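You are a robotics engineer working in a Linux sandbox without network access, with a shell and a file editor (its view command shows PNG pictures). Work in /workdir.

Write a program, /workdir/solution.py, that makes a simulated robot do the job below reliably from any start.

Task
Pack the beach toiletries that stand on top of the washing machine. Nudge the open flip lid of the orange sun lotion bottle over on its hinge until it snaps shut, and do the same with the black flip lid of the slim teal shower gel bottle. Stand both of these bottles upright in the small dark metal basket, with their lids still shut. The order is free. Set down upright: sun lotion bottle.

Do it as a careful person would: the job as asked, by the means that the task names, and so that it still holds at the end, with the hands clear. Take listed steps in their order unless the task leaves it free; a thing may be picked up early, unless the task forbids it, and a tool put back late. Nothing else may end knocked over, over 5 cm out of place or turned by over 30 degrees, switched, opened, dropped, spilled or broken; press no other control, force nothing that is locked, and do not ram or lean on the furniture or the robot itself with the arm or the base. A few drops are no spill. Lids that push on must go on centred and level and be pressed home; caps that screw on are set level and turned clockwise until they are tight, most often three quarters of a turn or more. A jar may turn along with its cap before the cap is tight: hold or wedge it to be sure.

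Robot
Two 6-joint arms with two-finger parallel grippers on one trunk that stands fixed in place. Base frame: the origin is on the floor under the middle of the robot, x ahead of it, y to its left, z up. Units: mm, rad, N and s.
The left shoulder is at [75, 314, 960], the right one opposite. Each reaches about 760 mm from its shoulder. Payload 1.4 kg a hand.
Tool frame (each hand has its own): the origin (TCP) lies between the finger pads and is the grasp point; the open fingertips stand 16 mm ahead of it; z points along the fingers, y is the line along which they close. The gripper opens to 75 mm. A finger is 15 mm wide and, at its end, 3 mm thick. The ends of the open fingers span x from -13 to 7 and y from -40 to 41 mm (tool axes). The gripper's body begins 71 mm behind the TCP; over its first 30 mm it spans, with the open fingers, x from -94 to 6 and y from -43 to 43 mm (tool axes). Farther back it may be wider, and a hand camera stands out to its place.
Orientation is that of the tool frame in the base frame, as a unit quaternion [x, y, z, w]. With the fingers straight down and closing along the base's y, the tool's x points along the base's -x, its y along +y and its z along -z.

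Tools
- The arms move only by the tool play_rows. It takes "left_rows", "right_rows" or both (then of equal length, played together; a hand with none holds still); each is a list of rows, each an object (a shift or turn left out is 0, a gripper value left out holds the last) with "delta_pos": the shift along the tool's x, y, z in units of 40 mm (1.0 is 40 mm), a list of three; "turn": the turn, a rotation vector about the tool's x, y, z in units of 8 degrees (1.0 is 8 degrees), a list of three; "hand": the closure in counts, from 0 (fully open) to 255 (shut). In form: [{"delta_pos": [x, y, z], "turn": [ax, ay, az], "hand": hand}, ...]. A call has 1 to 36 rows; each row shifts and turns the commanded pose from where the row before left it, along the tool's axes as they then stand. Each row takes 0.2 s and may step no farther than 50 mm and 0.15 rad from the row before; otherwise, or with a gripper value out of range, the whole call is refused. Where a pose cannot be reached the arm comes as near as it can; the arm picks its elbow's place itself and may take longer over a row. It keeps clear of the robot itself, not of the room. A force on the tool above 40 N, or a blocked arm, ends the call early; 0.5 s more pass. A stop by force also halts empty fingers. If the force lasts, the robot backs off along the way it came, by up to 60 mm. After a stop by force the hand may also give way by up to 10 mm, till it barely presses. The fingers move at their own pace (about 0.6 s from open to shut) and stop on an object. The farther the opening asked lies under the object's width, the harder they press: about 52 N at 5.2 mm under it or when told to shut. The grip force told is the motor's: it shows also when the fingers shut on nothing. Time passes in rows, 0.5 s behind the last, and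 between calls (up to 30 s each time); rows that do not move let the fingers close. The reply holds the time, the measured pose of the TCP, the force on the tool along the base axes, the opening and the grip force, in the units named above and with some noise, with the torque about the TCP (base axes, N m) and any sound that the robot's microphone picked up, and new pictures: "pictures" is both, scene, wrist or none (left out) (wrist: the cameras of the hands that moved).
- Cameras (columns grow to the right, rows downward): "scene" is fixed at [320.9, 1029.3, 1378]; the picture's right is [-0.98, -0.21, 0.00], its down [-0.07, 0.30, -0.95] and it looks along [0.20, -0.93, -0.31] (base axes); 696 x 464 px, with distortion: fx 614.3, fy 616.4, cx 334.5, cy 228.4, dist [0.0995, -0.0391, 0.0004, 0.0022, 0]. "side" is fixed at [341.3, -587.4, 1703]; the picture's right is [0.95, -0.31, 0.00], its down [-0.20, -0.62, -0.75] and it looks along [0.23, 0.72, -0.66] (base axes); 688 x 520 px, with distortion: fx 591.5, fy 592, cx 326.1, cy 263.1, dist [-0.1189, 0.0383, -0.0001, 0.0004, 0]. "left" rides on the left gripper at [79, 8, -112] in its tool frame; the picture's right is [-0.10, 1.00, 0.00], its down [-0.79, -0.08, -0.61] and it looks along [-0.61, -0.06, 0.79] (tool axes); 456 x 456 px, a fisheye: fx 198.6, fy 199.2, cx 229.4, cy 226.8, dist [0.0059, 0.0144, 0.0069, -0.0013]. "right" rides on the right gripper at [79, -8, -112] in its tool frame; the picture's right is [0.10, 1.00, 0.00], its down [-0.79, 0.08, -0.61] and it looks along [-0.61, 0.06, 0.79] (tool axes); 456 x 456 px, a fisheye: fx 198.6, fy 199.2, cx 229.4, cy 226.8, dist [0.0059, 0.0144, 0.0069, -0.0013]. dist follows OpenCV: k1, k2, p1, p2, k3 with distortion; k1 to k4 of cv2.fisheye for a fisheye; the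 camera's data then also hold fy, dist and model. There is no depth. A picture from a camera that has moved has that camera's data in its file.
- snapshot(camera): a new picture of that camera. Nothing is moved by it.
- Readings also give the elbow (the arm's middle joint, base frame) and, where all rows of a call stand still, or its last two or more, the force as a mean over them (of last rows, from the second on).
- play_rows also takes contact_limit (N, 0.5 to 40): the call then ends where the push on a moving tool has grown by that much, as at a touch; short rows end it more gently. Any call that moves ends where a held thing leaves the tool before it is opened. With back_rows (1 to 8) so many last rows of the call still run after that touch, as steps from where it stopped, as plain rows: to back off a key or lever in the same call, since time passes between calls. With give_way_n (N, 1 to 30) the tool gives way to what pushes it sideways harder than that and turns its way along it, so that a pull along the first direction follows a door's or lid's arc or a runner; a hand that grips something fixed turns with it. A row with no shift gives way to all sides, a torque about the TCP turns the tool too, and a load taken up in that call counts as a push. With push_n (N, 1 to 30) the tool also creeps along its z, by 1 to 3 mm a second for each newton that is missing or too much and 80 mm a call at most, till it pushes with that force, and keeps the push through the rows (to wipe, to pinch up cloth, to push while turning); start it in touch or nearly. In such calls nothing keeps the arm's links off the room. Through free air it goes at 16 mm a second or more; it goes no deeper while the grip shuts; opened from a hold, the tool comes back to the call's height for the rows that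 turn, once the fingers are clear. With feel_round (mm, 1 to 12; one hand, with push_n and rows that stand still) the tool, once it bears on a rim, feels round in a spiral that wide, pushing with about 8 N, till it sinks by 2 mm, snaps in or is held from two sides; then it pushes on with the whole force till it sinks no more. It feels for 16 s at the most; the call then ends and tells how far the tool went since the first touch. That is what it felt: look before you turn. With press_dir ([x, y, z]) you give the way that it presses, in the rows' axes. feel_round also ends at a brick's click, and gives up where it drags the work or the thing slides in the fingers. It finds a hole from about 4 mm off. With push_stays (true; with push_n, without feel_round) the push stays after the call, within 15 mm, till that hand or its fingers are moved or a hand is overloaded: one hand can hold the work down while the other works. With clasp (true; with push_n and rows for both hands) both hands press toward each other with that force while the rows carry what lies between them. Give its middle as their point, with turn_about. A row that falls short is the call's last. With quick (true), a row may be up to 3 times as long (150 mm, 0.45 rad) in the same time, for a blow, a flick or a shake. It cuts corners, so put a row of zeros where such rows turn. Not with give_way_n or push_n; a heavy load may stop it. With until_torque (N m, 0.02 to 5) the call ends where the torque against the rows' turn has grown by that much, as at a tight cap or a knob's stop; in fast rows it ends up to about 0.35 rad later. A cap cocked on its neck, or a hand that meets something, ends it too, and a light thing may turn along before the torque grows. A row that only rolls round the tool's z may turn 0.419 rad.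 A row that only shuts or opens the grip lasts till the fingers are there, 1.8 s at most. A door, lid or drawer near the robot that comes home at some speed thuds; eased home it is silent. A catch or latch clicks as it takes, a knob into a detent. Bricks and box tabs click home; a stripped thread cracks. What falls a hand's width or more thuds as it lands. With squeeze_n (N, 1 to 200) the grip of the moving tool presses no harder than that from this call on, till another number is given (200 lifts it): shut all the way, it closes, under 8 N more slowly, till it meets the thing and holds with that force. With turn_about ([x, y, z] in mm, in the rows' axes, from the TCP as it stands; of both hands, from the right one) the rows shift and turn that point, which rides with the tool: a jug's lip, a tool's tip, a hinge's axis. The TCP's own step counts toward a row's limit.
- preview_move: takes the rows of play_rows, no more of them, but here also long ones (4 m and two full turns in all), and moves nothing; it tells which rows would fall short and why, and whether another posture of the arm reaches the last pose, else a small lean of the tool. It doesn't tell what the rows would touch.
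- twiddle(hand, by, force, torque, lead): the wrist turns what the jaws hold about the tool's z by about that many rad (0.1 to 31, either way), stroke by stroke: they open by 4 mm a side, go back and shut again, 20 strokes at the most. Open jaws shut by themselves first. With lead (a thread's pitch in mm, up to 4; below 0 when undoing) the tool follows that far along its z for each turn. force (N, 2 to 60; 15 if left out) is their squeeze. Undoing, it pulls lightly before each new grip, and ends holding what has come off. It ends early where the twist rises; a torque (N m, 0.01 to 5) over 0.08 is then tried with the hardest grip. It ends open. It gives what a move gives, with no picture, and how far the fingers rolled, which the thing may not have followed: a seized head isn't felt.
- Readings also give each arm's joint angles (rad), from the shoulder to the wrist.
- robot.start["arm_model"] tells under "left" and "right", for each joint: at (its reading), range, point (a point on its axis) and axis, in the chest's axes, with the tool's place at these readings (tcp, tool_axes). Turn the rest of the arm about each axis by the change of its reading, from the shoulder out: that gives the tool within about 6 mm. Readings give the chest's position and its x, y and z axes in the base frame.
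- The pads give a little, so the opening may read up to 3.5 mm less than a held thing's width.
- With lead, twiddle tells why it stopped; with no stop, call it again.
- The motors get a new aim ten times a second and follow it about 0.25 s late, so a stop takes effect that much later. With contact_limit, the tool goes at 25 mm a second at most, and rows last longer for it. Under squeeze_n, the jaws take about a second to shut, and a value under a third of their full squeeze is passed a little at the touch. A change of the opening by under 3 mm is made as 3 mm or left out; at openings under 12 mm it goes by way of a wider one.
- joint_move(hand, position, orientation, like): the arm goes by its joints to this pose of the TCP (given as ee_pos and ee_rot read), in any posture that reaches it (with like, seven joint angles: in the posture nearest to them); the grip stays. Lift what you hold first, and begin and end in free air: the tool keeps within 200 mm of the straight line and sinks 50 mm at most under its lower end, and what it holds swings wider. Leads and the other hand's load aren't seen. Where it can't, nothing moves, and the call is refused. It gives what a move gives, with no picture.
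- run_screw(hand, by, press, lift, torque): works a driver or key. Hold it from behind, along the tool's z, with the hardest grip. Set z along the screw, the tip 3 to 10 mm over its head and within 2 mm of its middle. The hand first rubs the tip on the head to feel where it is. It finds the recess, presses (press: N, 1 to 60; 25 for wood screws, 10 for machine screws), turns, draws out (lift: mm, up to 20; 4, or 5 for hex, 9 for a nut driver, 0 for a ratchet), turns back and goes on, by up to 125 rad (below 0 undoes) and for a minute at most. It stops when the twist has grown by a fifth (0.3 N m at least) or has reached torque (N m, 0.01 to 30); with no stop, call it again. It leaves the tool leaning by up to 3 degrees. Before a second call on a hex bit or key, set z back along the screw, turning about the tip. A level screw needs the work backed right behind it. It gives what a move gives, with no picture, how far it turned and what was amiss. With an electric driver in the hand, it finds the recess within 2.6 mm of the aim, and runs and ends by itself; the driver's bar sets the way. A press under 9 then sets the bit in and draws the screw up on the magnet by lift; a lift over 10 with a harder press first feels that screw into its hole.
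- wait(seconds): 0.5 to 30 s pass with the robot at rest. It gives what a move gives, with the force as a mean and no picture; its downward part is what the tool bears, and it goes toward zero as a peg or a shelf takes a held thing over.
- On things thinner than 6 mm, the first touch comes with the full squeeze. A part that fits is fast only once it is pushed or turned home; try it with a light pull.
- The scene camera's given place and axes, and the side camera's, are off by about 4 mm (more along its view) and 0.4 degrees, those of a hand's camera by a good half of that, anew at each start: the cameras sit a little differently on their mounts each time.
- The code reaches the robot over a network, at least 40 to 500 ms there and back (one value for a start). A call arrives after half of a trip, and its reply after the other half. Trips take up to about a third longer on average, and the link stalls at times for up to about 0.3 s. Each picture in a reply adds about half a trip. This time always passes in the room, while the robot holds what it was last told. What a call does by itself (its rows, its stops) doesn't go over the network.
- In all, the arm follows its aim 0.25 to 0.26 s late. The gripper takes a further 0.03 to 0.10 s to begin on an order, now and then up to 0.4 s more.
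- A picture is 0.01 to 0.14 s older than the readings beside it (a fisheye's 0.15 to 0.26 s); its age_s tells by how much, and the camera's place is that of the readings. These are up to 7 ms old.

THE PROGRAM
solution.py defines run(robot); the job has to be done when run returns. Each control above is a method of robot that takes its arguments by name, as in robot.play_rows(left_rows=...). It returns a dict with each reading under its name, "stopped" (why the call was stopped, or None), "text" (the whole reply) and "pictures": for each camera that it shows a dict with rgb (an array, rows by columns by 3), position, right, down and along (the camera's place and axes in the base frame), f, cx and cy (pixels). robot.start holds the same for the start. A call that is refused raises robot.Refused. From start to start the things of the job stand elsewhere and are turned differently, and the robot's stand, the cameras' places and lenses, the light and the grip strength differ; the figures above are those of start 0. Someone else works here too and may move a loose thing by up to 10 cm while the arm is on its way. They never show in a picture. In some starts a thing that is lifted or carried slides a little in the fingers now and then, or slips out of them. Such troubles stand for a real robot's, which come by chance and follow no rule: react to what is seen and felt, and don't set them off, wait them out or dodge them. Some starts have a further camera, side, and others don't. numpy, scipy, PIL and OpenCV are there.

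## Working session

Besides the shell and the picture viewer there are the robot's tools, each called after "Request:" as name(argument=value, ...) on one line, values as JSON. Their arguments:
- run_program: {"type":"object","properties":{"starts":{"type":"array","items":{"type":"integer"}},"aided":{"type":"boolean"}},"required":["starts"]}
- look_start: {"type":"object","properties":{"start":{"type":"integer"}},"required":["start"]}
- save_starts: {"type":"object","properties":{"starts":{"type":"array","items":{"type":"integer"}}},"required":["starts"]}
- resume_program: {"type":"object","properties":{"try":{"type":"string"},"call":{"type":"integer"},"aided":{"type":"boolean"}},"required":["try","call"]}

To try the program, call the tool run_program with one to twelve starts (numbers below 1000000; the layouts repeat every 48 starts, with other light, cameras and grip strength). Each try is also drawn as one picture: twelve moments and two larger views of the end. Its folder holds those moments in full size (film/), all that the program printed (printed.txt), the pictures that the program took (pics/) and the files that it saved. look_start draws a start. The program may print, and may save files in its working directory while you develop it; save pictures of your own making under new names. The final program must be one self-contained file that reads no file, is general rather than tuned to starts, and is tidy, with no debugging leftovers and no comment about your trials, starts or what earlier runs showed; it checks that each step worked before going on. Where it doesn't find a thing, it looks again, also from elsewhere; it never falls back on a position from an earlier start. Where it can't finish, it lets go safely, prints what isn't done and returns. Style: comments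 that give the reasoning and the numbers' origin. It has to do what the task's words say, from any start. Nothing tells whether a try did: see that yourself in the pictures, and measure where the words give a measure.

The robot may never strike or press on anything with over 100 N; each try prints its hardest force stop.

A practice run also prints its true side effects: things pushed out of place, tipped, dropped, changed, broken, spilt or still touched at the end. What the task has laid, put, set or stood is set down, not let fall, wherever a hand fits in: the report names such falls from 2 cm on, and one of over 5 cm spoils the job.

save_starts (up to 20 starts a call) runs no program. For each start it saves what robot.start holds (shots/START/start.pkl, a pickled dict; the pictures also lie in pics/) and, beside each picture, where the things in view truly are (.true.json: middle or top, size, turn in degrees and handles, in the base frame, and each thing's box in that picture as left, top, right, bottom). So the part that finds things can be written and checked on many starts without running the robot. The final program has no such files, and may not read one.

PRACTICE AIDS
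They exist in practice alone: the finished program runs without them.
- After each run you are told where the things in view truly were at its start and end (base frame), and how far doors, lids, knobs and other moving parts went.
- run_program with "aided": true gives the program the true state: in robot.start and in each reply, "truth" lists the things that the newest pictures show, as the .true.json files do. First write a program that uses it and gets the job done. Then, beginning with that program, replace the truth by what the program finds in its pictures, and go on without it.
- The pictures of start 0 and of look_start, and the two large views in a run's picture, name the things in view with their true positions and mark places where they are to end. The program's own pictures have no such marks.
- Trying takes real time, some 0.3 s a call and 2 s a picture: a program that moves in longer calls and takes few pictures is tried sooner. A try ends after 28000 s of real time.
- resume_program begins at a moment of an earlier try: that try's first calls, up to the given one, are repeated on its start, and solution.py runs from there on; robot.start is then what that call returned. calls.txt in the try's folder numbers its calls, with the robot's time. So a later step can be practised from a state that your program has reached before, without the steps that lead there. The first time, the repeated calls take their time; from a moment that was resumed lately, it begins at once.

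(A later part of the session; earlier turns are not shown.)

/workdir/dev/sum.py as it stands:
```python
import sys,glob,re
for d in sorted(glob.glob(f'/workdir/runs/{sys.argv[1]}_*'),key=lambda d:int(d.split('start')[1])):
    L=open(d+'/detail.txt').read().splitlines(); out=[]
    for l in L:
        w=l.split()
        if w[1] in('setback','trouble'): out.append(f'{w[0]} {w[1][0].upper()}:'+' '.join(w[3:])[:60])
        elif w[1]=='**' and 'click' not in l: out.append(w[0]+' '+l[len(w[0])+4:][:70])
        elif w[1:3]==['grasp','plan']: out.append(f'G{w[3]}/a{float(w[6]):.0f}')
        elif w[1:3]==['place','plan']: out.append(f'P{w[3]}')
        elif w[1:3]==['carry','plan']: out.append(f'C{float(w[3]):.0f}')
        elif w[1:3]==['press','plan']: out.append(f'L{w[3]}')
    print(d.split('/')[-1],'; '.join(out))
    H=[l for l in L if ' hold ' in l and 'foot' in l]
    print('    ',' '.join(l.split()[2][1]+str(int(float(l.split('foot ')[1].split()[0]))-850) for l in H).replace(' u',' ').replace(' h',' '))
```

Request:
run_program(starts=[6,8,9,13,18,25], aided=true)

```text
start 6: the program ran to its end; ended at 440 s after 379 calls; force stops 0; side effects: none; picture: runs/024_start6/film.png
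truly, at the start (base frame, mm): orange sun lotion bottle flip lid middle [680.0, 243.0, 1016.0], turned to 80.0 degrees (shut 0.0, open 150.0); teal shower gel bottle flip lid middle [685.0, -201.0, 1036.0], turned to 80.0 degrees (shut 0.0, open 150.0); sun lotion bottle middle [668.0, 235.0, 926.0], turned -55.0 degrees; top basket top [590.0, 47.0, 854.0], turned 73.0 degrees; shower gel bottle middle [693.0, -189.0, 936.0], turned 147.0 degrees; washing machine start button middle [494.0, -175.0, 760.0], slid to -0.0 (shut 0.0, open 2.0); tumble dryer water tank middle [548.0, -362.0, 768.0], slid to 0.0 (shut 0.0, open 200.0); washing machine soap drawer middle [577.0, 266.0, 770.0], slid to 0.0 (shut 0.0, open 200.0); washing machine program dial middle [486.0, 85.0, 776.0], turned to 0.0 degrees (shut 0.0, open 315.0); washing machine power button middle [494.0, -70.0, 760.0], slid to -0.0 (shut 0.0, open 2.0); tumble dryer program dial middle [466.0, -545.0, 776.0], turned to 0.0 degrees (shut 0.0, open 315.0); wire basket middle [590.0, 47.0, 902.0], turned 73.0 degrees; laundry liquid bottle middle [780.0, 250.0, 950.0], turned -90.0 degrees; laundry liquid bottle cap middle [780.0, 250.0, 1043.0], turned -90.0 degrees; t-shirt middle [767.0, -504.0, 880.0], its own corners [[713.0, -349.0, 858.0], [829.0, -342.0, 855.0], [685.0, -449.0, 856.0], [851.0, -446.0, 861.0]], 26% lying open; tumble dryer power button middle [474.0, -700.0, 760.0], slid to -0.0 (shut 0.0, open 2.0)
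truly, at the end (base frame, mm): orange sun lotion bottle flip lid middle [560.0, 62.0, 1010.0], turned to -0.0 degrees (shut 0.0, open 150.0); teal shower gel bottle flip lid middle [640.0, 1.0, 1030.0], turned to -0.0 degrees (shut 0.0, open 150.0); sun lotion bottle middle [561.0, 62.0, 930.0], turned -36.0 degrees; top basket top [590.0, 47.0, 854.0], turned 73.0 degrees; shower gel bottle middle [640.0, 1.0, 940.0], turned -132.0 degrees; wire basket middle [590.0, 47.0, 902.0], turned 73.0 degrees; laundry liquid bottle cap middle [780.0, 250.0, 1043.0], turned -90.0 degrees; washing machine soap drawer middle [577.0, 266.0, 770.0], slid to 0.0 (shut 0.0, open 200.0); washing machine program dial middle [486.0, 85.0, 776.0], turned to 0.0 degrees (shut 0.0, open 315.0); washing machine start button middle [494.0, -175.0, 760.0], slid to -0.0 (shut 0.0, open 2.0); fabric conditioner bottle cap middle [780.0, 110.0, 1043.0], turned -90.0 degrees; tumble dryer water tank middle [548.0, -362.0, 768.0], slid to 0.0 (shut 0.0, open 200.0); laundry liquid bottle middle [780.0, 250.0, 950.0], turned -90.0 degrees; washing machine power button middle [494.0, -70.0, 760.0], slid to -0.0 (shut 0.0, open 2.0)
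truly, parts that move: orange sun lotion bottle flip lid turns from 0 (shut) to 150 (open) degrees: 80 at the start, -0 to 80 on the way, -0 at the end; teal shower gel bottle flip lid turns from 0 (shut) to 150 (open) degrees: 80 at the start, -0 to 80 on the way, -0 at the end; washing machine start button slides from 0 (shut) to 2 (open) mm: -0 at the start, -0 to -0 on the way, -0 at the end; tumble dryer water tank slides from 0 (shut) to 200 (open) mm: 0 at the start, 0 to 0 on the way, 0 at the end; washing machine soap drawer slides from 0 (shut) to 200 (open) mm: 0 at the start, 0 to 0 on the way, 0 at the end; washing machine program dial turns from 0 (shut) to 315 (open) degrees: 0 at the start, 0 to 0 on the way, 0 at the end; washing machine power button slides from 0 (shut) to 2 (open) mm: -0 at the start, -0 to -0 on the way, -0 at the end; tumble dryer program dial turns from 0 (shut) to 315 (open) degrees: 0 at the start, 0 to 0 on the way, 0 at the end
Setback: the left arm fell short: out of reach.
Setback: the right arm cannot reach that far.
Setback: the right arm cannot reach that far.
Setback: the right arm cannot reach that far.
Done: both bottles stand shut in the basket.

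start 8: the program ran to its end; ended at 1476 s after 989 calls; force stops 0; side effects: none; picture: runs/024_start8/film.png
truly, at the start (base frame, mm): orange sun lotion bottle flip lid middle [669.0, 246.0, 1016.0], turned to 80.0 degrees (shut 0.0, open 150.0); teal shower gel bottle flip lid middle [713.0, -167.0, 1036.0], turned to 80.0 degrees (shut 0.0, open 150.0); sun lotion bottle middle [674.0, 232.0, 926.0], turned 21.0 degrees; top basket top [590.0, 16.0, 854.0], turned 97.0 degrees; shower gel bottle middle [700.0, -161.0, 936.0], turned -116.0 degrees; washing machine start button middle [494.0, -275.0, 760.0], slid to -0.0 (shut 0.0, open 2.0); washing machine power button middle [494.0, -170.0, 760.0], slid to -0.0 (shut 0.0, open 2.0); tumble dryer water tank middle [548.0, -462.0, 768.0], slid to 0.0 (shut 0.0, open 200.0); washing machine soap drawer middle [577.0, 166.0, 770.0], slid to 0.0 (shut 0.0, open 200.0); washing machine program dial middle [486.0, -15.0, 776.0], turned to 0.0 degrees (shut 0.0, open 315.0); wire basket middle [590.0, 16.0, 902.0], turned 97.0 degrees; tumble dryer program dial middle [466.0, -645.0, 776.0], turned to 0.0 degrees (shut 0.0, open 315.0); laundry liquid bottle middle [780.0, 150.0, 950.0], turned -90.0 degrees; laundry liquid bottle cap middle [780.0, 150.0, 1043.0], turned -90.0 degrees
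truly, at the end (base frame, mm): orange sun lotion bottle flip lid middle [567.0, 75.0, 1010.0], turned to -0.0 degrees (shut 0.0, open 150.0); teal shower gel bottle flip lid middle [599.0, 14.0, 1030.0], turned to -0.0 degrees (shut 0.0, open 150.0); sun lotion bottle middle [567.0, 75.0, 930.0], turned 17.0 degrees; top basket top [616.0, 52.0, 854.0], turned 119.0 degrees; shower gel bottle middle [599.0, 14.0, 940.0], turned -151.0 degrees; washing machine start button middle [494.0, -275.0, 760.0], slid to -0.0 (shut 0.0, open 2.0); washing machine power button middle [494.0, -170.0, 760.0], slid to -0.0 (shut 0.0, open 2.0); laundry liquid bottle cap middle [780.0, 150.0, 1043.0], turned -90.0 degrees; wire basket middle [616.0, 53.0, 902.0], turned 119.0 degrees; washing machine program dial middle [486.0, -15.0, 776.0], turned to 0.0 degrees (shut 0.0, open 315.0); tumble dryer water tank middle [548.0, -462.0, 768.0], slid to 0.0 (shut 0.0, open 200.0); washing machine soap drawer middle [577.0, 166.0, 770.0], slid to 0.0 (shut 0.0, open 200.0)
truly, parts that move: orange sun lotion bottle flip lid turns from 0 (shut) to 150 (open) degrees: 80 at the start, -0 to 80 on the way, -0 at the end; teal shower gel bottle flip lid turns from 0 (shut) to 150 (open) degrees: 80 at the start, -0 to 80.2 on the way, -0 at the end; washing machine start button slides from 0 (shut) to 2 (open) mm: -0 at the start, -0 to -0 on the way, -0 at the end; washing machine power button slides from 0 (shut) to 2 (open) mm: -0 at the start, -0 to -0 on the way, -0 at the end; tumble dryer water tank slides from 0 (shut) to 200 (open) mm: 0 at the start, 0 to 0 on the way, 0 at the end; washing machine soap drawer slides from 0 (shut) to 200 (open) mm: 0 at the start, 0 to 0 on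 the way, 0 at the end; washing machine program dial turns from 0 (shut) to 315 (open) degrees: 0 at the start, 0 to 0 on the way, 0 at the end; tumble dryer program dial turns from 0 (shut) to 315 (open) degrees: 0 at the start, 0 to 0 on the way, 0 at the end
Setback: the left arm cannot reach that far.
Setback: the right arm fell short: stopped in row 1 (right hand): the held thing left the tool; the commanded pose is now the measured one.
Setback: the shower gel bottle has slid in the fingers.
Setback: the shower gel bottle has slid in the fingers.
Setback: the shower gel bottle has slid in the fingers.
Setback: the shower gel bottle has slid in the fingers.
Setback: there is no room to set the shower gel bottle down.
Done: both bottles stand shut in the basket.

start 9: the program ran to its end; ended at 601 s after 474 calls; force stops 0; side effects: none; picture: runs/024_start9/film.png
truly, at the start (base frame, mm): orange sun lotion bottle flip lid middle [620.0, 327.0, 1016.0], turned to 80.0 degrees (shut 0.0, open 150.0); teal shower gel bottle flip lid middle [695.0, -119.0, 1036.0], turned to 80.0 degrees (shut 0.0, open 150.0); sun lotion bottle middle [630.0, 337.0, 926.0], turned 134.0 degrees; top basket top [595.0, 124.0, 854.0], turned -107.0 degrees; shower gel bottle middle [709.0, -123.0, 936.0], turned 73.0 degrees; tumble dryer water tank middle [548.0, -362.0, 768.0], slid to 0.0 (shut 0.0, open 200.0); washing machine start button middle [494.0, -175.0, 760.0], slid to -0.0 (shut 0.0, open 2.0); washing machine soap drawer middle [577.0, 266.0, 770.0], slid to 0.0 (shut 0.0, open 200.0); washing machine program dial middle [486.0, 85.0, 776.0], turned to 0.0 degrees (shut 0.0, open 315.0); wire basket middle [595.0, 124.0, 902.0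], turned -107.0 degrees; tumble dryer program dial middle [466.0, -545.0, 776.0], turned to 0.0 degrees (shut 0.0, open 315.0); washing machine power button middle [494.0, -70.0, 760.0], slid to -0.0 (shut 0.0, open 2.0); laundry liquid bottle middle [780.0, 250.0, 950.0], turned -90.0 degrees; t-shirt middle [767.0, -504.0, 880.0], its own corners [[713.0, -349.0, 858.0], [829.0, -342.0, 855.0], [685.0, -449.0, 856.0], [851.0, -446.0, 861.0]], 26% lying open; laundry liquid bottle cap middle [780.0, 250.0, 1043.0], turned -90.0 degrees; tumble dryer power button middle [474.0, -700.0, 760.0], slid to -0.0 (shut 0.0, open 2.0)
truly, at the end (base frame, mm): orange sun lotion bottle flip lid middle [632.0, 161.0, 1010.0], turned to -0.0 degrees (shut 0.0, open 150.0); teal shower gel bottle flip lid middle [605.0, 94.0, 1030.0], turned to -0.0 degrees (shut 0.0, open 150.0); sun lotion bottle middle [632.0, 161.0, 930.0], turned 159.0 degrees; top basket top [593.0, 125.0, 854.0], turned -106.0 degrees; shower gel bottle middle [605.0, 94.0, 940.0], turned 39.0 degrees; wire basket middle [593.0, 124.0, 902.0], turned -106.0 degrees; laundry liquid bottle cap middle [780.0, 250.0, 1043.0], turned -90.0 degrees; washing machine start button middle [494.0, -175.0, 760.0], slid to -0.0 (shut 0.0, open 2.0); tumble dryer water tank middle [548.0, -362.0, 768.0], slid to 0.0 (shut 0.0, open 200.0); washing machine soap drawer middle [577.0, 266.0, 770.0], slid to 0.0 (shut 0.0, open 200.0); washing machine program dial middle [486.0, 85.0, 776.0], turned to 0.0 degrees (shut 0.0, open 315.0); fabric conditioner bottle cap middle [780.0, 110.0, 1043.0], turned -90.0 degrees; washing machine power button middle [494.0, -70.0, 760.0], slid to -0.0 (shut 0.0, open 2.0); laundry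 liquid bottle middle [780.0, 250.0, 950.0], turned -90.0 degrees
truly, parts that move: orange sun lotion bottle flip lid turns from 0 (shut) to 150 (open) degrees: 80 at the start, -0 to 80 on the way, -0 at the end; teal shower gel bottle flip lid turns from 0 (shut) to 150 (open) degrees: 80 at the start, -0 to 80 on the way, -0 at the end; tumble dryer water tank slides from 0 (shut) to 200 (open) mm: 0 at the start, 0 to 0 on the way, 0 at the end; washing machine start button slides from 0 (shut) to 2 (open) mm: -0 at the start, -0 to -0 on the way, -0 at the end; washing machine soap drawer slides from 0 (shut) to 200 (open) mm: 0 at the start, 0 to 0 on the way, 0 at the end; washing machine program dial turns from 0 (shut) to 315 (open) degrees: 0 at the start, 0 to 0 on the way, 0 at the end; tumble dryer program dial turns from 0 (shut) to 315 (open) degrees: 0 at the start, 0 to 0 on the way, 0 at the end; washing machine power button slides from 0 (shut) to 2 (open) mm: -0 at the start, -0 to -0 on the way, -0 at the end
Setback: the right arm cannot reach that far.
Setback: the left arm cannot reach that far.
Setback: the left arm cannot reach that far.
Done: both bottles stand shut in the basket.

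start 13: the program ran to its end; ended at 546 s after 458 calls; force stops 0; side effects: none; picture: runs/024_start13/film.png
truly, at the start (base frame, mm): orange sun lotion bottle flip lid middle [715.0, 158.0, 1016.0], turned to 80.0 degrees (shut 0.0, open 150.0); teal shower gel bottle flip lid middle [587.0, -229.0, 1036.0], turned to 80.0 degrees (shut 0.0, open 150.0); sun lotion bottle middle [700.0, 157.0, 926.0], turned -88.0 degrees; top basket top [695.0, -42.0, 854.0], turned -1.0 degrees; shower gel bottle middle [581.0, -216.0, 936.0], turned -154.0 degrees; washing machine start button middle [544.0, -225.0, 760.0], slid to -0.0 (shut 0.0, open 2.0); tumble dryer water tank middle [598.0, -412.0, 768.0], slid to 0.0 (shut 0.0, open 200.0); washing machine power button middle [544.0, -120.0, 760.0], slid to -0.0 (shut 0.0, open 2.0); washing machine soap drawer middle [627.0, 216.0, 770.0], slid to 0.0 (shut 0.0, open 200.0); washing machine program dial middle [536.0, 35.0, 776.0], turned to 0.0 degrees (shut 0.0, open 315.0); tumble dryer program dial middle [516.0, -595.0, 776.0], turned to 0.0 degrees (shut 0.0, open 315.0); wire basket middle [695.0, -42.0, 902.0], turned -1.0 degrees; laundry liquid bottle middle [830.0, 200.0, 950.0], turned -90.0 degrees
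truly, at the end (base frame, mm): orange sun lotion bottle flip lid middle [676.0, -1.0, 1010.0], turned to -0.0 degrees (shut 0.0, open 150.0); teal shower gel bottle flip lid middle [671.0, -100.0, 1030.0], turned to -0.0 degrees (shut 0.0, open 150.0); sun lotion bottle middle [676.0, -1.0, 930.0], turned -32.0 degrees; top basket top [695.0, -42.0, 854.0], turned -1.0 degrees; shower gel bottle middle [671.0, -100.0, 940.0], turned -163.0 degrees; washing machine start button middle [544.0, -225.0, 760.0], slid to -0.0 (shut 0.0, open 2.0); washing machine power button middle [544.0, -120.0, 760.0], slid to -0.0 (shut 0.0, open 2.0); tumble dryer water tank middle [598.0, -412.0, 768.0], slid to 0.0 (shut 0.0, open 200.0); washing machine soap drawer middle [627.0, 216.0, 770.0], slid to 0.0 (shut 0.0, open 200.0); laundry liquid bottle cap middle [830.0, 200.0, 1043.0], turned -90.0 degrees
truly, parts that move: orange sun lotion bottle flip lid turns from 0 (shut) to 150 (open) degrees: 80 at the start, -0 to 81.6 on the way, -0 at the end; teal shower gel bottle flip lid turns from 0 (shut) to 150 (open) degrees: 80 at the start, -0 to 80 on the way, -0 at the end; washing machine start button slides from 0 (shut) to 2 (open) mm: -0 at the start, -0 to -0 on the way, -0 at the end; tumble dryer water tank slides from 0 (shut) to 200 (open) mm: 0 at the start, 0 to 0 on the way, 0 at the end; washing machine power button slides from 0 (shut) to 2 (open) mm: -0 at the start, -0 to -0 on the way, -0 at the end; washing machine soap drawer slides from 0 (shut) to 200 (open) mm: 0 at the start, 0 to 0 on the way, 0 at the end; washing machine program dial turns from 0 (shut) to 315 (open) degrees: 0 at the start, 0 to 0 on the way, 0 at the end; tumble dryer program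 dial turns from 0 (shut) to 315 (open) degrees: 0 at the start, 0 to 0 on the way, 0 at the end
Setback: the left arm fell short: stopped in row 2 (left hand): the arm was blocked (hand on something outside); the commanded pose is now the measured one.
Done: both bottles stand shut in the basket.

start 18: the program ran to its end; ended at 634 s after 544 calls; force stops 0; side effects: none; picture: runs/024_start18/film.png
truly, at the start (base frame, mm): orange sun lotion bottle flip lid middle [568.0, 315.0, 1016.0], turned to 80.0 degrees (shut 0.0, open 150.0); teal shower gel bottle flip lid middle [726.0, -127.0, 1036.0], turned to 80.0 degrees (shut 0.0, open 150.0); sun lotion bottle middle [582.0, 310.0, 926.0], turned 70.0 degrees; top basket top [626.0, 157.0, 854.0], turned -94.0 degrees; shower gel bottle middle [722.0, -113.0, 936.0], turned -163.0 degrees; washing machine start button middle [544.0, -175.0, 760.0], slid to -0.0 (shut 0.0, open 2.0); tumble dryer water tank middle [598.0, -362.0, 768.0], slid to 0.0 (shut 0.0, open 200.0); tumble dryer program dial middle [516.0, -545.0, 776.0], turned to 0.0 degrees (shut 0.0, open 315.0); washing machine power button middle [544.0, -70.0, 760.0], slid to -0.0 (shut 0.0, open 2.0); washing machine program dial middle [536.0, 85.0, 776.0], turned to 0.0 degrees (shut 0.0, open 315.0); tumble dryer power button middle [524.0, -700.0, 760.0], slid to -0.0 (shut 0.0, open 2.0)
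truly, at the end (base frame, mm): orange sun lotion bottle flip lid middle [663.0, 193.0, 1010.0], turned to -0.0 degrees (shut 0.0, open 150.0); teal shower gel bottle flip lid middle [567.0, 139.0, 1030.0], turned to -0.0 degrees (shut 0.0, open 150.0); sun lotion bottle middle [663.0, 193.0, 930.0], turned -15.0 degrees; top basket top [626.0, 157.0, 854.0], turned -94.0 degrees; shower gel bottle middle [567.0, 139.0, 940.0], turned -106.0 degrees; wire basket middle [626.0, 157.0, 902.0], turned -94.0 degrees; washing machine start button middle [544.0, -175.0, 760.0], slid to -0.0 (shut 0.0, open 2.0); washing machine program dial middle [536.0, 85.0, 776.0], turned to 0.0 degrees (shut 0.0, open 315.0); tumble dryer water tank middle [598.0, -362.0, 768.0], slid to 0.0 (shut 0.0, open 200.0); washing machine soap drawer middle [627.0, 266.0, 770.0], slid to 0.0 (shut 0.0, open 200.0); washing machine power button middle [544.0, -70.0, 760.0], slid to -0.0 (shut 0.0, open 2.0); laundry liquid bottle cap middle [830.0, 250.0, 1043.0], turned -90.0 degrees
truly, parts that move: orange sun lotion bottle flip lid turns from 0 (shut) to 150 (open) degrees: 80 at the start, -0 to 80 on the way, -0 at the end; teal shower gel bottle flip lid turns from 0 (shut) to 150 (open) degrees: 80 at the start, -0 to 81.2 on the way, -0 at the end; washing machine start button slides from 0 (shut) to 2 (open) mm: -0 at the start, -0 to -0 on the way, -0 at the end; tumble dryer water tank slides from 0 (shut) to 200 (open) mm: 0 at the start, 0 to 0 on the way, 0 at the end; tumble dryer program dial turns from 0 (shut) to 315 (open) degrees: 0 at the start, 0 to 0 on the way, 0 at the end; washing machine power button slides from 0 (shut) to 2 (open) mm: -0 at the start, -0 to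 -0 on the way, -0 at the end; washing machine program dial turns from 0 (shut) to 315 (open) degrees: 0 at the start, 0 to 0 on the way, 0 at the end; tumble dryer power button slides from 0 (shut) to 2 (open) mm: -0 at the start, -0 to -0 on the way, -0 at the end
Setback: the right arm fell short: stopped in row 2 (right hand): the arm was blocked (hand on something outside); the commanded pose is now the measured one.
Setback: the shower gel bottle is not where it was.
Setback: the shower gel bottle is not where it was.
Setback: the shower gel bottle is not where it was.
Done: both bottles stand shut in the basket.

start 25: the program ran to its end; ended at 644 s after 589 calls; force stops 0; side effects: none; picture: runs/024_start25/film.png
truly, at the start (base frame, mm): orange sun lotion bottle flip lid middle [744.0, 263.0, 1016.0], turned to 80.0 degrees (shut 0.0, open 150.0); teal shower gel bottle flip lid middle [681.0, -251.0, 1036.0], turned to 80.0 degrees (shut 0.0, open 150.0); sun lotion bottle middle [740.0, 249.0, 926.0], turned -17.0 degrees; top basket top [585.0, -34.0, 854.0], turned 29.0 degrees; shower gel bottle middle [671.0, -261.0, 936.0], turned -44.0 degrees; washing machine start button middle [494.0, -275.0, 760.0], slid to -0.0 (shut 0.0, open 2.0); washing machine power button middle [494.0, -170.0, 760.0], slid to -0.0 (shut 0.0, open 2.0); tumble dryer water tank middle [548.0, -462.0, 768.0], slid to 0.0 (shut 0.0, open 200.0); washing machine soap drawer middle [577.0, 166.0, 770.0], slid to 0.0 (shut 0.0, open 200.0); washing machine program dial middle [486.0, -15.0, 776.0], turned to 0.0 degrees (shut 0.0, open 315.0); wire basket middle [585.0, -34.0, 902.0], turned 29.0 degrees; tumble dryer program dial middle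 [466.0, -645.0, 776.0], turned to 0.0 degrees (shut 0.0, open 315.0); laundry liquid bottle middle [780.0, 150.0, 950.0], turned -90.0 degrees; laundry liquid bottle cap middle [780.0, 150.0, 1043.0], turned -90.0 degrees
truly, at the end (base frame, mm): orange sun lotion bottle flip lid middle [589.0, 4.0, 1010.0], turned to -0.0 degrees (shut 0.0, open 150.0); teal shower gel bottle flip lid middle [593.0, -95.0, 1030.0], turned to -0.0 degrees (shut 0.0, open 150.0); sun lotion bottle middle [589.0, 4.0, 930.0], turned -30.0 degrees; top basket top [585.0, -34.0, 854.0], turned 29.0 degrees; shower gel bottle middle [593.0, -94.0, 940.0], turned -2.0 degrees; washing machine start button middle [494.0, -275.0, 760.0], slid to -0.0 (shut 0.0, open 2.0); washing machine power button middle [494.0, -170.0, 760.0], slid to -0.0 (shut 0.0, open 2.0); laundry liquid bottle cap middle [780.0, 150.0, 1043.0], turned -90.0 degrees; wire basket middle [585.0, -34.0, 902.0], turned 29.0 degrees; washing machine soap drawer middle [577.0, 166.0, 770.0], slid to 0.0 (shut 0.0, open 200.0); laundry liquid bottle middle [780.0, 150.0, 950.0], turned -90.0 degrees; tumble dryer water tank middle [548.0, -462.0, 768.0], slid to 0.0 (shut 0.0, open 200.0)
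truly, parts that move: orange sun lotion bottle flip lid turns from 0 (shut) to 150 (open) degrees: 80 at the start, -0 to 80 on the way, -0 at the end; teal shower gel bottle flip lid turns from 0 (shut) to 150 (open) degrees: 80 at the start, -0 to 80 on the way, -0 at the end; washing machine start button slides from 0 (shut) to 2 (open) mm: -0 at the start, -0 to -0 on the way, -0 at the end; washing machine power button slides from 0 (shut) to 2 (open) mm: -0 at the start, -0 to -0 on the way, -0 at the end; tumble dryer water tank slides from 0 (shut) to 200 (open) mm: 0 at the start, 0 to 0 on the way, 0 at the end; washing machine soap drawer slides from 0 (shut) to 200 (open) mm: 0 at the start, 0 to 0 on the way, 0 at the end; washing machine program dial turns from 0 (shut) to 315 (open) degrees: 0 at the start, 0 to 0 on the way, 0 at the end; tumble dryer program dial turns from 0 (shut) to 315 (open) degrees: 0 at the start, 0 to 0 on the way, 0 at the end
Setback: the left arm fell short: stopped in row 8 (left hand): the arm was blocked (hand on something outside); the commanded pose is now the measured one.
Setback: the right arm fell short: out of reach.
Done: both bottles stand shut in the basket.
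```

```bash
cd /workdir; python3 dev/sum.py 024 | sed 's/the shower gel bottle/gel/g; s/the sun lotion bottle/sun/g; s/the \(left\|right\) arm/\1/g; s/(hand on someth//g'; grep -h "out of reach" runs/024*/detail.txt | grep '\*\*' | cut -c1-400
```

```text
024_start6 L0.96; L1.0; G0.96/a11; P0.73; C13; G1.0/a2; P1.00; C26; 348  {'left hand out of reach, approached as far as the arm can': 'row 5 (; 348 S:left fell short: out of reach; 356 S:right cannot reach that far; 364 S:right cannot reach that far; 372 S:right cannot reach that far
     h0 23 46 50 57 55 53 52 4 0 15 49 48 50 47 53 47 4
024_start8 L1.0; 37 S:left cannot reach that far; L0.96; G1.0/a1; P1.00; C17; G0.98/a41; 285  {'stopped in row 1 (right hand)': 'the held thing left the tool; the ; 285 T:right fell short: stopped in row 1 (right hand): the; 307 S:right fell short: stopped in row 1 (right hand): the; G0.99/a2; P1.00; C26; 377 T:gel has slid in the fingers; 425 S:gel has slid in the fingers; G1.0/a0; 491 T:gel has slid in the fingers; 526 S:gel has slid in the fingers; G0.95/a0; 568 T:gel has slid in the fingers; 590 S:gel has slid in the fingers; G0.91/a2; P0.93; C22; 678 T:gel has slid in the fingers; 720 S:gel has slid in the fingers; G0.99/a1; P1.00; C27; P0.73; C28; P0.48; C23; P-0.27; 826 T:there is no room to set gel down; 863 S:there is no room to set gel down; G1.0/a20; P1.00; C27
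     u0 21 -2 30 25 31 33 41 37 30 33 32 4 4 0 0 0 0 17 44 62 62 69 0 0 0 23 52 54 37 0 0 0 0 0 0 20 44 49 51 50 50 89 0 0 24 42 53 55 51 53 52 52 48 0 0 20 44 60 52 51 4
024_start9 L1.0; L0.97; 67  {'stopped in row 2 (right hand)': 'the arm was blocked (hand on somet; 68 S:right cannot reach that far; L0.97; G1.0/a46; P1.00; C53; L1.0; G1.0/a1; P0.99; C16; G0.87/a36; P0.97; C16; 462 S:left cannot reach that far; 468 S:left cannot reach that far
     h0 24 47 54 56 56 54 0 0 15 38 47 47 47 47 49 3 4 0 23 42 53 53 54 54 54 4
024_start13 L0.96; 31  {'stopped in row 2 (left hand)': 'the arm was blocked ; 34 S:left fell short: stopped in row 2 (left hand): the a; L0.96; G1.0/a34; P1.00; C74; L1.0; L0.89; G0.83/a6; P0.99; C16; G1.0/a2; P1.00; C42
     u0 18 46 54 55 58 54 56 0 0 16 38 70 49 57 55 4 0 14 34 70 50 50 52 54 4
024_start18 L1.0; L0.97; 68  {'stopped in row 2 (right hand)': 'the arm was blocked (hand on somet; 71 S:right fell short: stopped in row 2 (right hand): the; L0.96; G1.0/a0; P1.00; C99; L1.0; 203 S:gel is not where it was; L1.0; 218 S:gel is not where it was; L1.0; 236 S:gel is not where it was; G1.0/a7; P1.00; C21; G0.83/a2; P0.99; C11; L0.99
     h0 22 50 53 54 52 56 0 0 11 40 48 44 46 45 52 4 0 5 11 36 62 54 50 52 48 48 49 4
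024_start25 L0.97; 33  {'stopped in row 8 (left hand)': 'the arm was blocked ; 36 S:left fell short: stopped in row 8 (left hand): the a; L0.94; G0.9/a0; P1.00; C41; L1.0; L1.0; G0.76/a2; 291  {'right hand out of reach, approached as far as the arm can': 'row 3 ; 291 T:right fell short: out of reach; 330 S:right fell short: out of reach; G0.72/a7; P0.74; C12; G1.0/a2; P1.00; C29
     u0 24 57 47 60 57 58 52 59 0 0 16 46 45 20 0 0 0 20 50 50 55 52 52 53 4 0 16 32 56 56 52 54 58 55 59 4
291 **  {'right hand out of reach, approached as far as the arm can': 'row 3 (row 3: the arm is stretched; short by 4.0 mm and 0.017 rad)'} 
348 **  {'left hand out of reach, approached as far as the arm can': 'row 5 (row 5: joint 4 at its end (1 is at the shoulder); short by 5.0 mm and 0.017 rad)'} 
```

```bash
cd /workdir; ls; wc -l src/*.py dev/*.py; cat mk.sh; ls runs | tail -30
```

```text
__pycache__
dev
mk.sh
pics
runs
shots
solution.py
src
src_old
start0
   117 src/a_base.py
   202 src/b_vision.py
   249 src/c_things.py
   141 src/d_arm.py
   326 src/e_task.py
   223 src/f_transfer.py
    26 dev/common.py
    24 dev/e1.py
    21 dev/e2.py
    24 dev/e3.py
    11 dev/e4.py
    79 dev/e5.py
    82 dev/e6.py
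    23 dev/e7.py
     9 dev/lay.py
    63 dev/lib0.py
     9 dev/mont.py
    43 dev/off.py
    29 dev/rec.py
    24 dev/run1.py
    81 dev/shapefit.py
    14 dev/sum.py
    12 dev/summ.py
     6 dev/t1.py
    24 dev/t10.py
     7 dev/t11.py
     9 dev/t12.py
     9 dev/t13.py
    11 dev/t14.py
    16 dev/t15.py
    21 dev/t16.py
     8 dev/t17.py
    34 dev/t18.py
    21 dev/t19.py
    25 dev/t2.py
    28 dev/t3.py
    22 dev/t4.py
    26 dev/t5.py
     9 dev/t6.py
    10 dev/t7.py
    13 dev/t8.py
    12 dev/t9.py
   126 dev/vis.py
    15 dev/z1.py
     7 dev/z2.py
    19 dev/z3.py
    27 dev/z4.py
    27 dev/z5.py
    30 dev/z6.py
    10 dev/z7.py
  2404 total
#!/bin/sh
cd /workdir; cat src/[a-z]*.py dev/rec.py dev/run1.py > solution.py; python3 -m py_compile solution.py
013_start16
013_start27
013_start29
013_start5
014_start1
014_start16
015_start0
016_start0
017_start0
018_start3
019_start3
020_start1
020_start3
021_start0
021_start2
021_start3
021_start4
021_start5
021_start7
022_start0
022_start3
022_start4
023_start0
023_start3
024_start13
024_start18
024_start25
024_start6
024_start8
024_start9
```

```bash
cd /workdir; cat src/a_base.py src/b_vision.py
```

```text
import copy

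import cv2
import numpy as np
from scipy.spatial import ConvexHull
from scipy.spatial.transform import Rotation

UP = np.array([0.0, 0.0, 1.0])
WORKTOP = 850.0   # standard appliance height; only the first guess, each close look measures it


class Setback(Exception):
    """A step did not work; the job is looked at afresh and the step is tried again."""


# ------------------------------------------------------------------ geometry

def unit(v):
    v = np.asarray(v, float)
    return v / np.maximum(np.linalg.norm(v, axis=-1, keepdims=True), 1e-12)


def rot(v):
    return Rotation.from_rotvec(v).as_matrix()


def rotvec(R):
    return Rotation.from_matrix(R).as_rotvec()


def spin(degrees):
    return rot(UP * np.radians(degrees))


def pose(R, p):
    """A 4 x 4 pose, or a stack of them."""
    T = np.zeros(np.broadcast_shapes(np.shape(R)[:-2], np.shape(p)[:-1]) + (4, 4))
    T[..., :3, :3], T[..., :3, 3], T[..., 3, 3] = R, p, 1
    return T


def place(T, points):
    return np.asarray(points, float) @ T[:3, :3].T + T[:3, 3]


def shifted(T, by):
    return pose(T[..., :3, :3], T[..., :3, 3] + by)


def between(a, b, shares):
    """Poses on the straight way from a to b."""
    turn = rotvec(a[:3, :3].T @ b[:3, :3])
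    shares = np.asarray(shares, float)[..., None]
    return pose(a[:3, :3] @ rot(shares * turn), a[:3, 3] + shares * (b[:3, 3] - a[:3, 3]))


def distance(a, b):
    """From pose to pose in mm, where a radian counts like 300 mm."""
    return max(np.linalg.norm(a[:3, 3] - b[:3, 3]), 300 * np.linalg.norm(rotvec(a[:3, :3].T @ b[:3, :3])))


def line(poses, pace):
    """Poses at most pace mm apart, from behind the first one through all the others."""
    counts = [1 + int(distance(a, b) / pace) for a, b in zip(poses, poses[1:])]
    return np.vstack([between(a, b, np.arange(1, n + 1) / n) for a, b, n in zip(poses, poses[1:], counts)])


def heading(v):
    return np.degrees(np.arctan2(v[1], v[0]))


def lean(T):
    """Degrees between a thing's own z and the vertical."""
    return np.degrees(np.arccos(np.clip(T[2, 2], -1, 1)))


def aim(yaw, pitch, roll=0.0):
    """Tool axes with the fingers heading for yaw, pitch degrees under level, the camera below."""
    fingers_down = np.diag([-1.0, 1.0, -1.0])
    return spin(yaw) @ rot([0, np.radians(pitch - 90), 0]) @ fingers_down @ spin(roll)


def oval(a, b, z, power=2.4, n=48):
    """A level superellipse; 2.4 is the squareness of the bottles' sections."""
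    t = (np.arange(n) + 0.5) * 2 * np.pi / n
    x, y = (np.sign(c) * np.abs(c) ** (2 / power) for c in (np.cos(t), np.sin(t)))
    return np.stack([a * x, b * y, np.full(n, z)], -1)


def box(xs, ys, zs):
    return np.array([[x, y, z] for x in xs for y in ys for z in zs], float)


def finger(side, opening):
    """Corners of one finger in tool axes: a triangular plate, 3 mm thick at its end, 24 at its root."""
    outline = [(7, 16, 3), (-11, 16, 3), (7, -55, 24), (-94, -55, 24), (7, -68, 24), (-94, -68, 24)]
    return np.array([[x, side * (opening / 2 + y), z] for x, z, thick in outline for y in (0, thick)])


PALM = box((-94, 7), (-43, 43), (-66, -101))
WRIST = box((-74, -14), (-30, 30), (-101, -200))
CAMERA = box((-14, 93), (-20, 20), (-98, -128))   # with its stalk


def hand_parts(opening):
    return [finger(-1, opening), finger(1, opening), PALM, WRIST, CAMERA]


def gaps(goals, parts, points):
    """For each tool pose, how far the points stay from the convex parts (tool axes), at the least."""
    least = np.full(len(goals), np.inf)
    for part in parts:
        faces = np.unique(ConvexHull(part).equations.round(5), axis=0)
        normals = np.float32(faces[:, :3] @ np.swapaxes(goals[:, :3, :3], 1, 2))
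        offsets = np.float32(faces[:, 3:] - normals @ goals[:, :3, 3:])
        least = np.minimum(least, (normals @ np.float32(points.T) + offsets).max(1).min(1))
    return least


# ------------------------------------------------------------------ pictures

def sample(image, uv):
    """Bilinear samples of an image at any array of pixel positions; 0 outside it."""
    points = np.asarray(uv, np.float32).reshape(-1, 2)
    padded = np.vstack([points, np.zeros((-len(points) % 512, 2), np.float32)])
    values = cv2.remap(image, padded.reshape(-1, 512, 2), None, cv2.INTER_LINEAR)
    values = values.reshape(len(padded), *image.shape[2:])[:len(points)]
    return values.reshape(np.shape(uv)[:-1] + image.shape[2:])


class View:
    """One picture with its camera. `free` is 1 where the picture shows the room."""

    def __init__(self, picture):
        self.rgb = np.ascontiguousarray(picture["rgb"]).astype(np.uint8)
        self.colour = self.rgb.astype(np.float32)
        self.grey = self.colour.mean(2)
        self.hsv = cv2.cvtColor(cv2.GaussianBlur(self.colour, (0, 0), 0.8) / 255, cv2.COLOR_RGB2HSV)
        self.pos = np.array(picture["position"], float)
        u, _, vt = np.linalg.svd(np.array([picture[k] for k in ("right", "down", "along")], float).T)
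        self.R = u @ vt
        self.f = np.array([picture["f"], picture.get("fy", picture["f"])], float)
        self.c = np.array([picture["cx"], picture["cy"]], float)
        self.dist = np.r_[picture.get("dist", []), np.zeros(5)][:5]
        self.fisheye = picture.get("model") == "fisheye"
        self.free = np.zeros(self.grey.shape, np.float32)
        self.free[3:-3, 3:-3] = 1
        if self.fisheye:
            rows, columns = np.indices(self.grey.shape)
            self.free *= np.hypot(columns - self.c[0], rows - self.c[1]) < min(self.grey.shape) / 2 - 6

    def pixels(self, q):
        """Pixels of points given in the camera's own axes (OpenCV's two lens models)."""
        k = self.dist
        if self.fisheye:
            r = np.hypot(q[..., 0], q[..., 1]) + 1e-9
            t = np.minimum(np.arctan2(r, q[..., 2]), 1.9)
            t = t * np.polyval([k[3], k[2], k[1], k[0], 1], t * t)
            return self.c + self.f * q[..., :2] * (t / r)[..., None]
        x, y = (np.clip(q[..., i] / np.maximum(q[..., 2], 1e-6), -1.1, 1.1) for i in (0, 1))
        r2 = x * x + y * y
        g = np.polyval([k[4], k[1], k[0], 1], r2)
        return self.c + self.f * np.stack([x * g + 2 * k[2] * x * y + k[3] * (r2 + 2 * x * x),
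                                           y * g + 2 * k[3] * x * y + k[2] * (r2 + 2 * y * y)], -1)

    def project(self, points):
        return self.pixels((np.asarray(points, float) - self.pos) @ self.R)

    def flat(self, points, centre):
        """Points as an ideal camera here would see them, aimed at centre: mm at its distance."""
        w = unit(centre - self.pos)
        a = unit(np.cross(w, self.R[:, 1]))
        d = points - self.pos
        scale = np.linalg.norm(centre - self.pos) / np.maximum(d @ w, 1)
        return (np.stack([d @ a, d @ np.cross(w, a)], -1) * scale[:, None]).astype(np.float32)

    def outline(self, corners):
        """Points in space along the outline of a convex body, and their outward normals in pixels."""
        centre = corners.mean(0)
        a = corners[cv2.convexHull(self.flat(corners, centre), returnPoints=False)[:, 0]]
        b = np.roll(a, -1, 0)
        run = np.r_[0, np.cumsum(np.linalg.norm(self.project(b) - self.project(a), axis=1) + 1e-6)]
        count = int(np.clip(run[-1] / 2.5, 24, 160))
        at = (np.arange(count) + 0.5) * run[-1] / count
        k = np.searchsorted(run, at) - 1
        points = a[k] + (b - a)[k] * ((at - run[k]) / np.diff(run)[k])[:, None]
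        uv = self.project(points)
        normals = unit(self.project(points + 0.2 * unit(b - a)[k]) - uv) @ [[0, -1], [1, 0]]
        return points, normals * np.sign(np.sum(normals * (uv - self.project(centre))))

    def depth_in(self, points, corners):
        """How many mm the points lie inside the outline of a convex body (below 0: outside)."""
        centre = corners.mean(0)
        hull = cv2.convexHull(self.flat(corners, centre))[:, 0]
        outward = unit(np.roll(hull, -1, 0) - hull) @ [[0, -1], [1, 0]]
        return -((self.flat(points, centre)[:, None] - hull) * outward).sum(-1).max(1)

    def hide(self, corners):
        """Marks the picture of a convex body as not showing the room."""
        polygon = np.round(self.project(self.outline(corners)[0])).astype(np.int32)
        cv2.fillPoly(self.free, [polygon], 0)
        cv2.polylines(self.free, [polygon], True, 0, 5)

    def shows(self, points):
        return sample(self.free, self.project(points)) > 0.9

    def tint(self, hue, spread, saturation):
        """0 to 1 for each pixel: how well it matches a strong colour."""
        h, s, v = np.moveaxis(self.hsv, 2, 0)
        return (np.clip((spread - np.abs((h - hue + 180) % 360 - 180)) / 6, 0, 1)
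                * np.clip((s - saturation) / 0.12, 0, 1) * np.clip((v - 0.07) / 0.05, 0, 1))


def seek_edges(view, image, points, normals, reach):
    """Along each normal, within reach pixels: where the image falls most steeply, and by how much.

    Of a colour image any change counts. Nearer edges are preferred.
    """
    step = max(0.5, reach / 8)
    s = np.arange(-np.ceil(reach / step) - 2, np.ceil(reach / step) + 3) * step
    line = view.project(points)[:, None] + s[:, None] * normals[:, None]
    along = (normals @ [[0, -1], [1, 0]])[:, None]
    profile = np.mean([sample(image, line + o * along) for o in (-0.8, 0, 0.8)], 0)
    fall, s = profile[:, :-4] - profile[:, 4:], s[2:-2]
    if fall.ndim == 3:
        fall = np.linalg.norm(fall, axis=-1)
    k = np.clip((fall * np.exp(-0.5 * (s / reach) ** 2)).argmax(1), 1, len(s) - 2)
    a, b, c = (fall[np.arange(len(k)), k + i] for i in (-1, 0, 1))
    offset = s[k] + step / 2 * np.clip((a - c) / np.minimum(a - 2 * b + c, -1e-6), -1, 1)
    return offset, b * ((b >= a) & (b >= c))


def straight_lines(view):
    """The two end rays of each straight line in a fisheye picture, found in five unbent cut-outs."""
    f, half = 260.0, 200
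    rows, columns = np.mgrid[-half:half + 1, -half:half + 1]
    grid = np.stack([columns / f, rows / f, np.ones(rows.shape)], -1)
    detector = cv2.createLineSegmentDetector(cv2.LSD_REFINE_STD, 0.8, 0.6, 1.0)
    ends = [np.zeros((0, 2, 3))]
    for turn in ((0, 0, 0), (0.5, 0.6, 0), (0.5, -0.6, 0), (-0.5, 0.65, 0), (-0.5, -0.65, 0)):
        uv = view.pixels(grid @ rot(turn).T).astype(np.float32)
        found = detector.detect(cv2.remap(view.grey.astype(np.uint8), uv, None, cv2.INTER_CUBIC))[0]
        if found is not None:
            xy = (found.reshape(-1, 2, 2) - half) / f
            ends.append(unit(np.dstack([xy, np.ones((len(xy), 2))])) @ rot(turn).T)
    a, b = np.moveaxis(np.vstack(ends), 1, 0)
    keep = np.linalg.norm(a - b, axis=1) > 0.07
    for t in (0.1, 0.5, 0.9):
        keep &= sample(view.free, view.pixels(a + t * (b - a))) > 0.5
    return a[keep], b[keep]


def true_axes(view, guesses):
    """A hand camera's true axes, from guesses that may be off by 0.1 rad.

    Tile joints, cupboards and machines run along the base axes, so the camera is turned until
    the planes through their lines hold those axes. Other lines lose their weight as the
    tolerance narrows. The result that most lines agree with wins.
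    """
    a, b = straight_lines(view)
    length, normal, middle = np.linalg.norm(a - b, axis=1), unit(np.cross(a, b)), unit(a + b)
    noise = 0.002 + 0.0012 / length   # each end is good to about a quarter of a pixel
    each, results = np.arange(len(a)), []
    for guess in guesses:
        R = guess
        for slack in np.r_[np.geomspace(0.1, 0.006, 10), np.zeros(4)]:
            lever = np.sqrt(np.maximum(1 - (middle @ R.T) ** 2, 0.05))
            miss = normal @ R.T / lever
            axis = np.abs(miss).argmin(1)
            miss = miss[each, axis]
            J = np.cross(normal @ R.T, np.eye(3)[axis]) / lever[each, axis, None]
            variance = noise ** 2 + slack ** 2
            agreement = 1 / (1 + miss ** 2 / (2 * variance)) ** 2
            weight = agreement * (length / 0.15 if slack else 1) / variance
            H = (J.T * weight) @ J + np.eye(3) / 0.1 ** 2
            R = rot(-np.linalg.solve(H, J.T @ (weight * miss) + rotvec(R @ guess.T) / 0.1 ** 2)) @ R
        results.append((agreement @ length, R))
    return max(results, key=lambda result: result[0])[1]


def fit(thing, T, views, doubt, play):
    """Moves a thing's model from pose T until its outline lies on the edges in all the views.

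    doubt: how far T may be off (3 x mm, 3 x degrees, base axes). play: how far each camera may
    stand from its given place (mm). Returns the pose, the thing's pose as each view has it, and
    for each view the share of the outline that has an edge within a pixel.
    """
    spread = np.r_[doubt[:3], np.radians(doubt[3:]), np.repeat(np.broadcast_to(play, len(views)), 3)]
    x, shares = np.zeros(len(spread)), np.zeros(len(views))

    def posed(i=None):
        now = pose(rot(x[3:6]) @ T[:3, :3], T[:3, 3] + x[:3])
        return now if i is None else shifted(now, x[6 + 3 * i:9 + 3 * i])

    # Edges are sought first as far off as the doubt allows, at last within 2 pixels.
    widest = [max(12, 1.5 * max(doubt[:3]) * view.f[0] / np.linalg.norm(T[:3, 3] + 90 * T[:3, 2] - view.pos))
              for view in views]
    for stage in (1, 0.85, 0.7, 0.55, 0.4, 0.2, 0, 0, 0):
        H = np.diag(1 / spread ** 2)
        g = -H @ x
        for i, view in enumerate(views):
            reach = 2 * (widest[i] / 2) ** stage
            points, normals, offset, found = thing.edges(view, posed(i), reach)
            shown = view.shows(points)
            shares[i] = np.sum(shown & found & (np.abs(offset) < 1)) / max(shown.sum(), 0.4 * len(shown))
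            points, normals, offset = (a[shown & found] for a in (points, normals, offset))
            uv = view.project(points)
            slope = np.stack([((view.project(points + 0.1 * e) - uv) * normals).sum(1) / 0.1
                              for e in np.eye(3)], -1)
            J = np.zeros((len(points), len(x)))
            J[:, :3] = J[:, 6 + 3 * i:9 + 3 * i] = slope
            J[:, 3:6] = np.cross(points - posed(i)[:3, 3], slope)
            scale = max(0.6, reach / 3)
            weight = 1 / (scale ** 2 + offset ** 2)
            weight *= scale ** 2 * weight
            H += (J.T * weight) @ J
            g += J.T @ (weight * offset)
        x += np.linalg.solve(H, g)
    return posed(), np.array([posed(i) for i in range(len(views))]), shares
```

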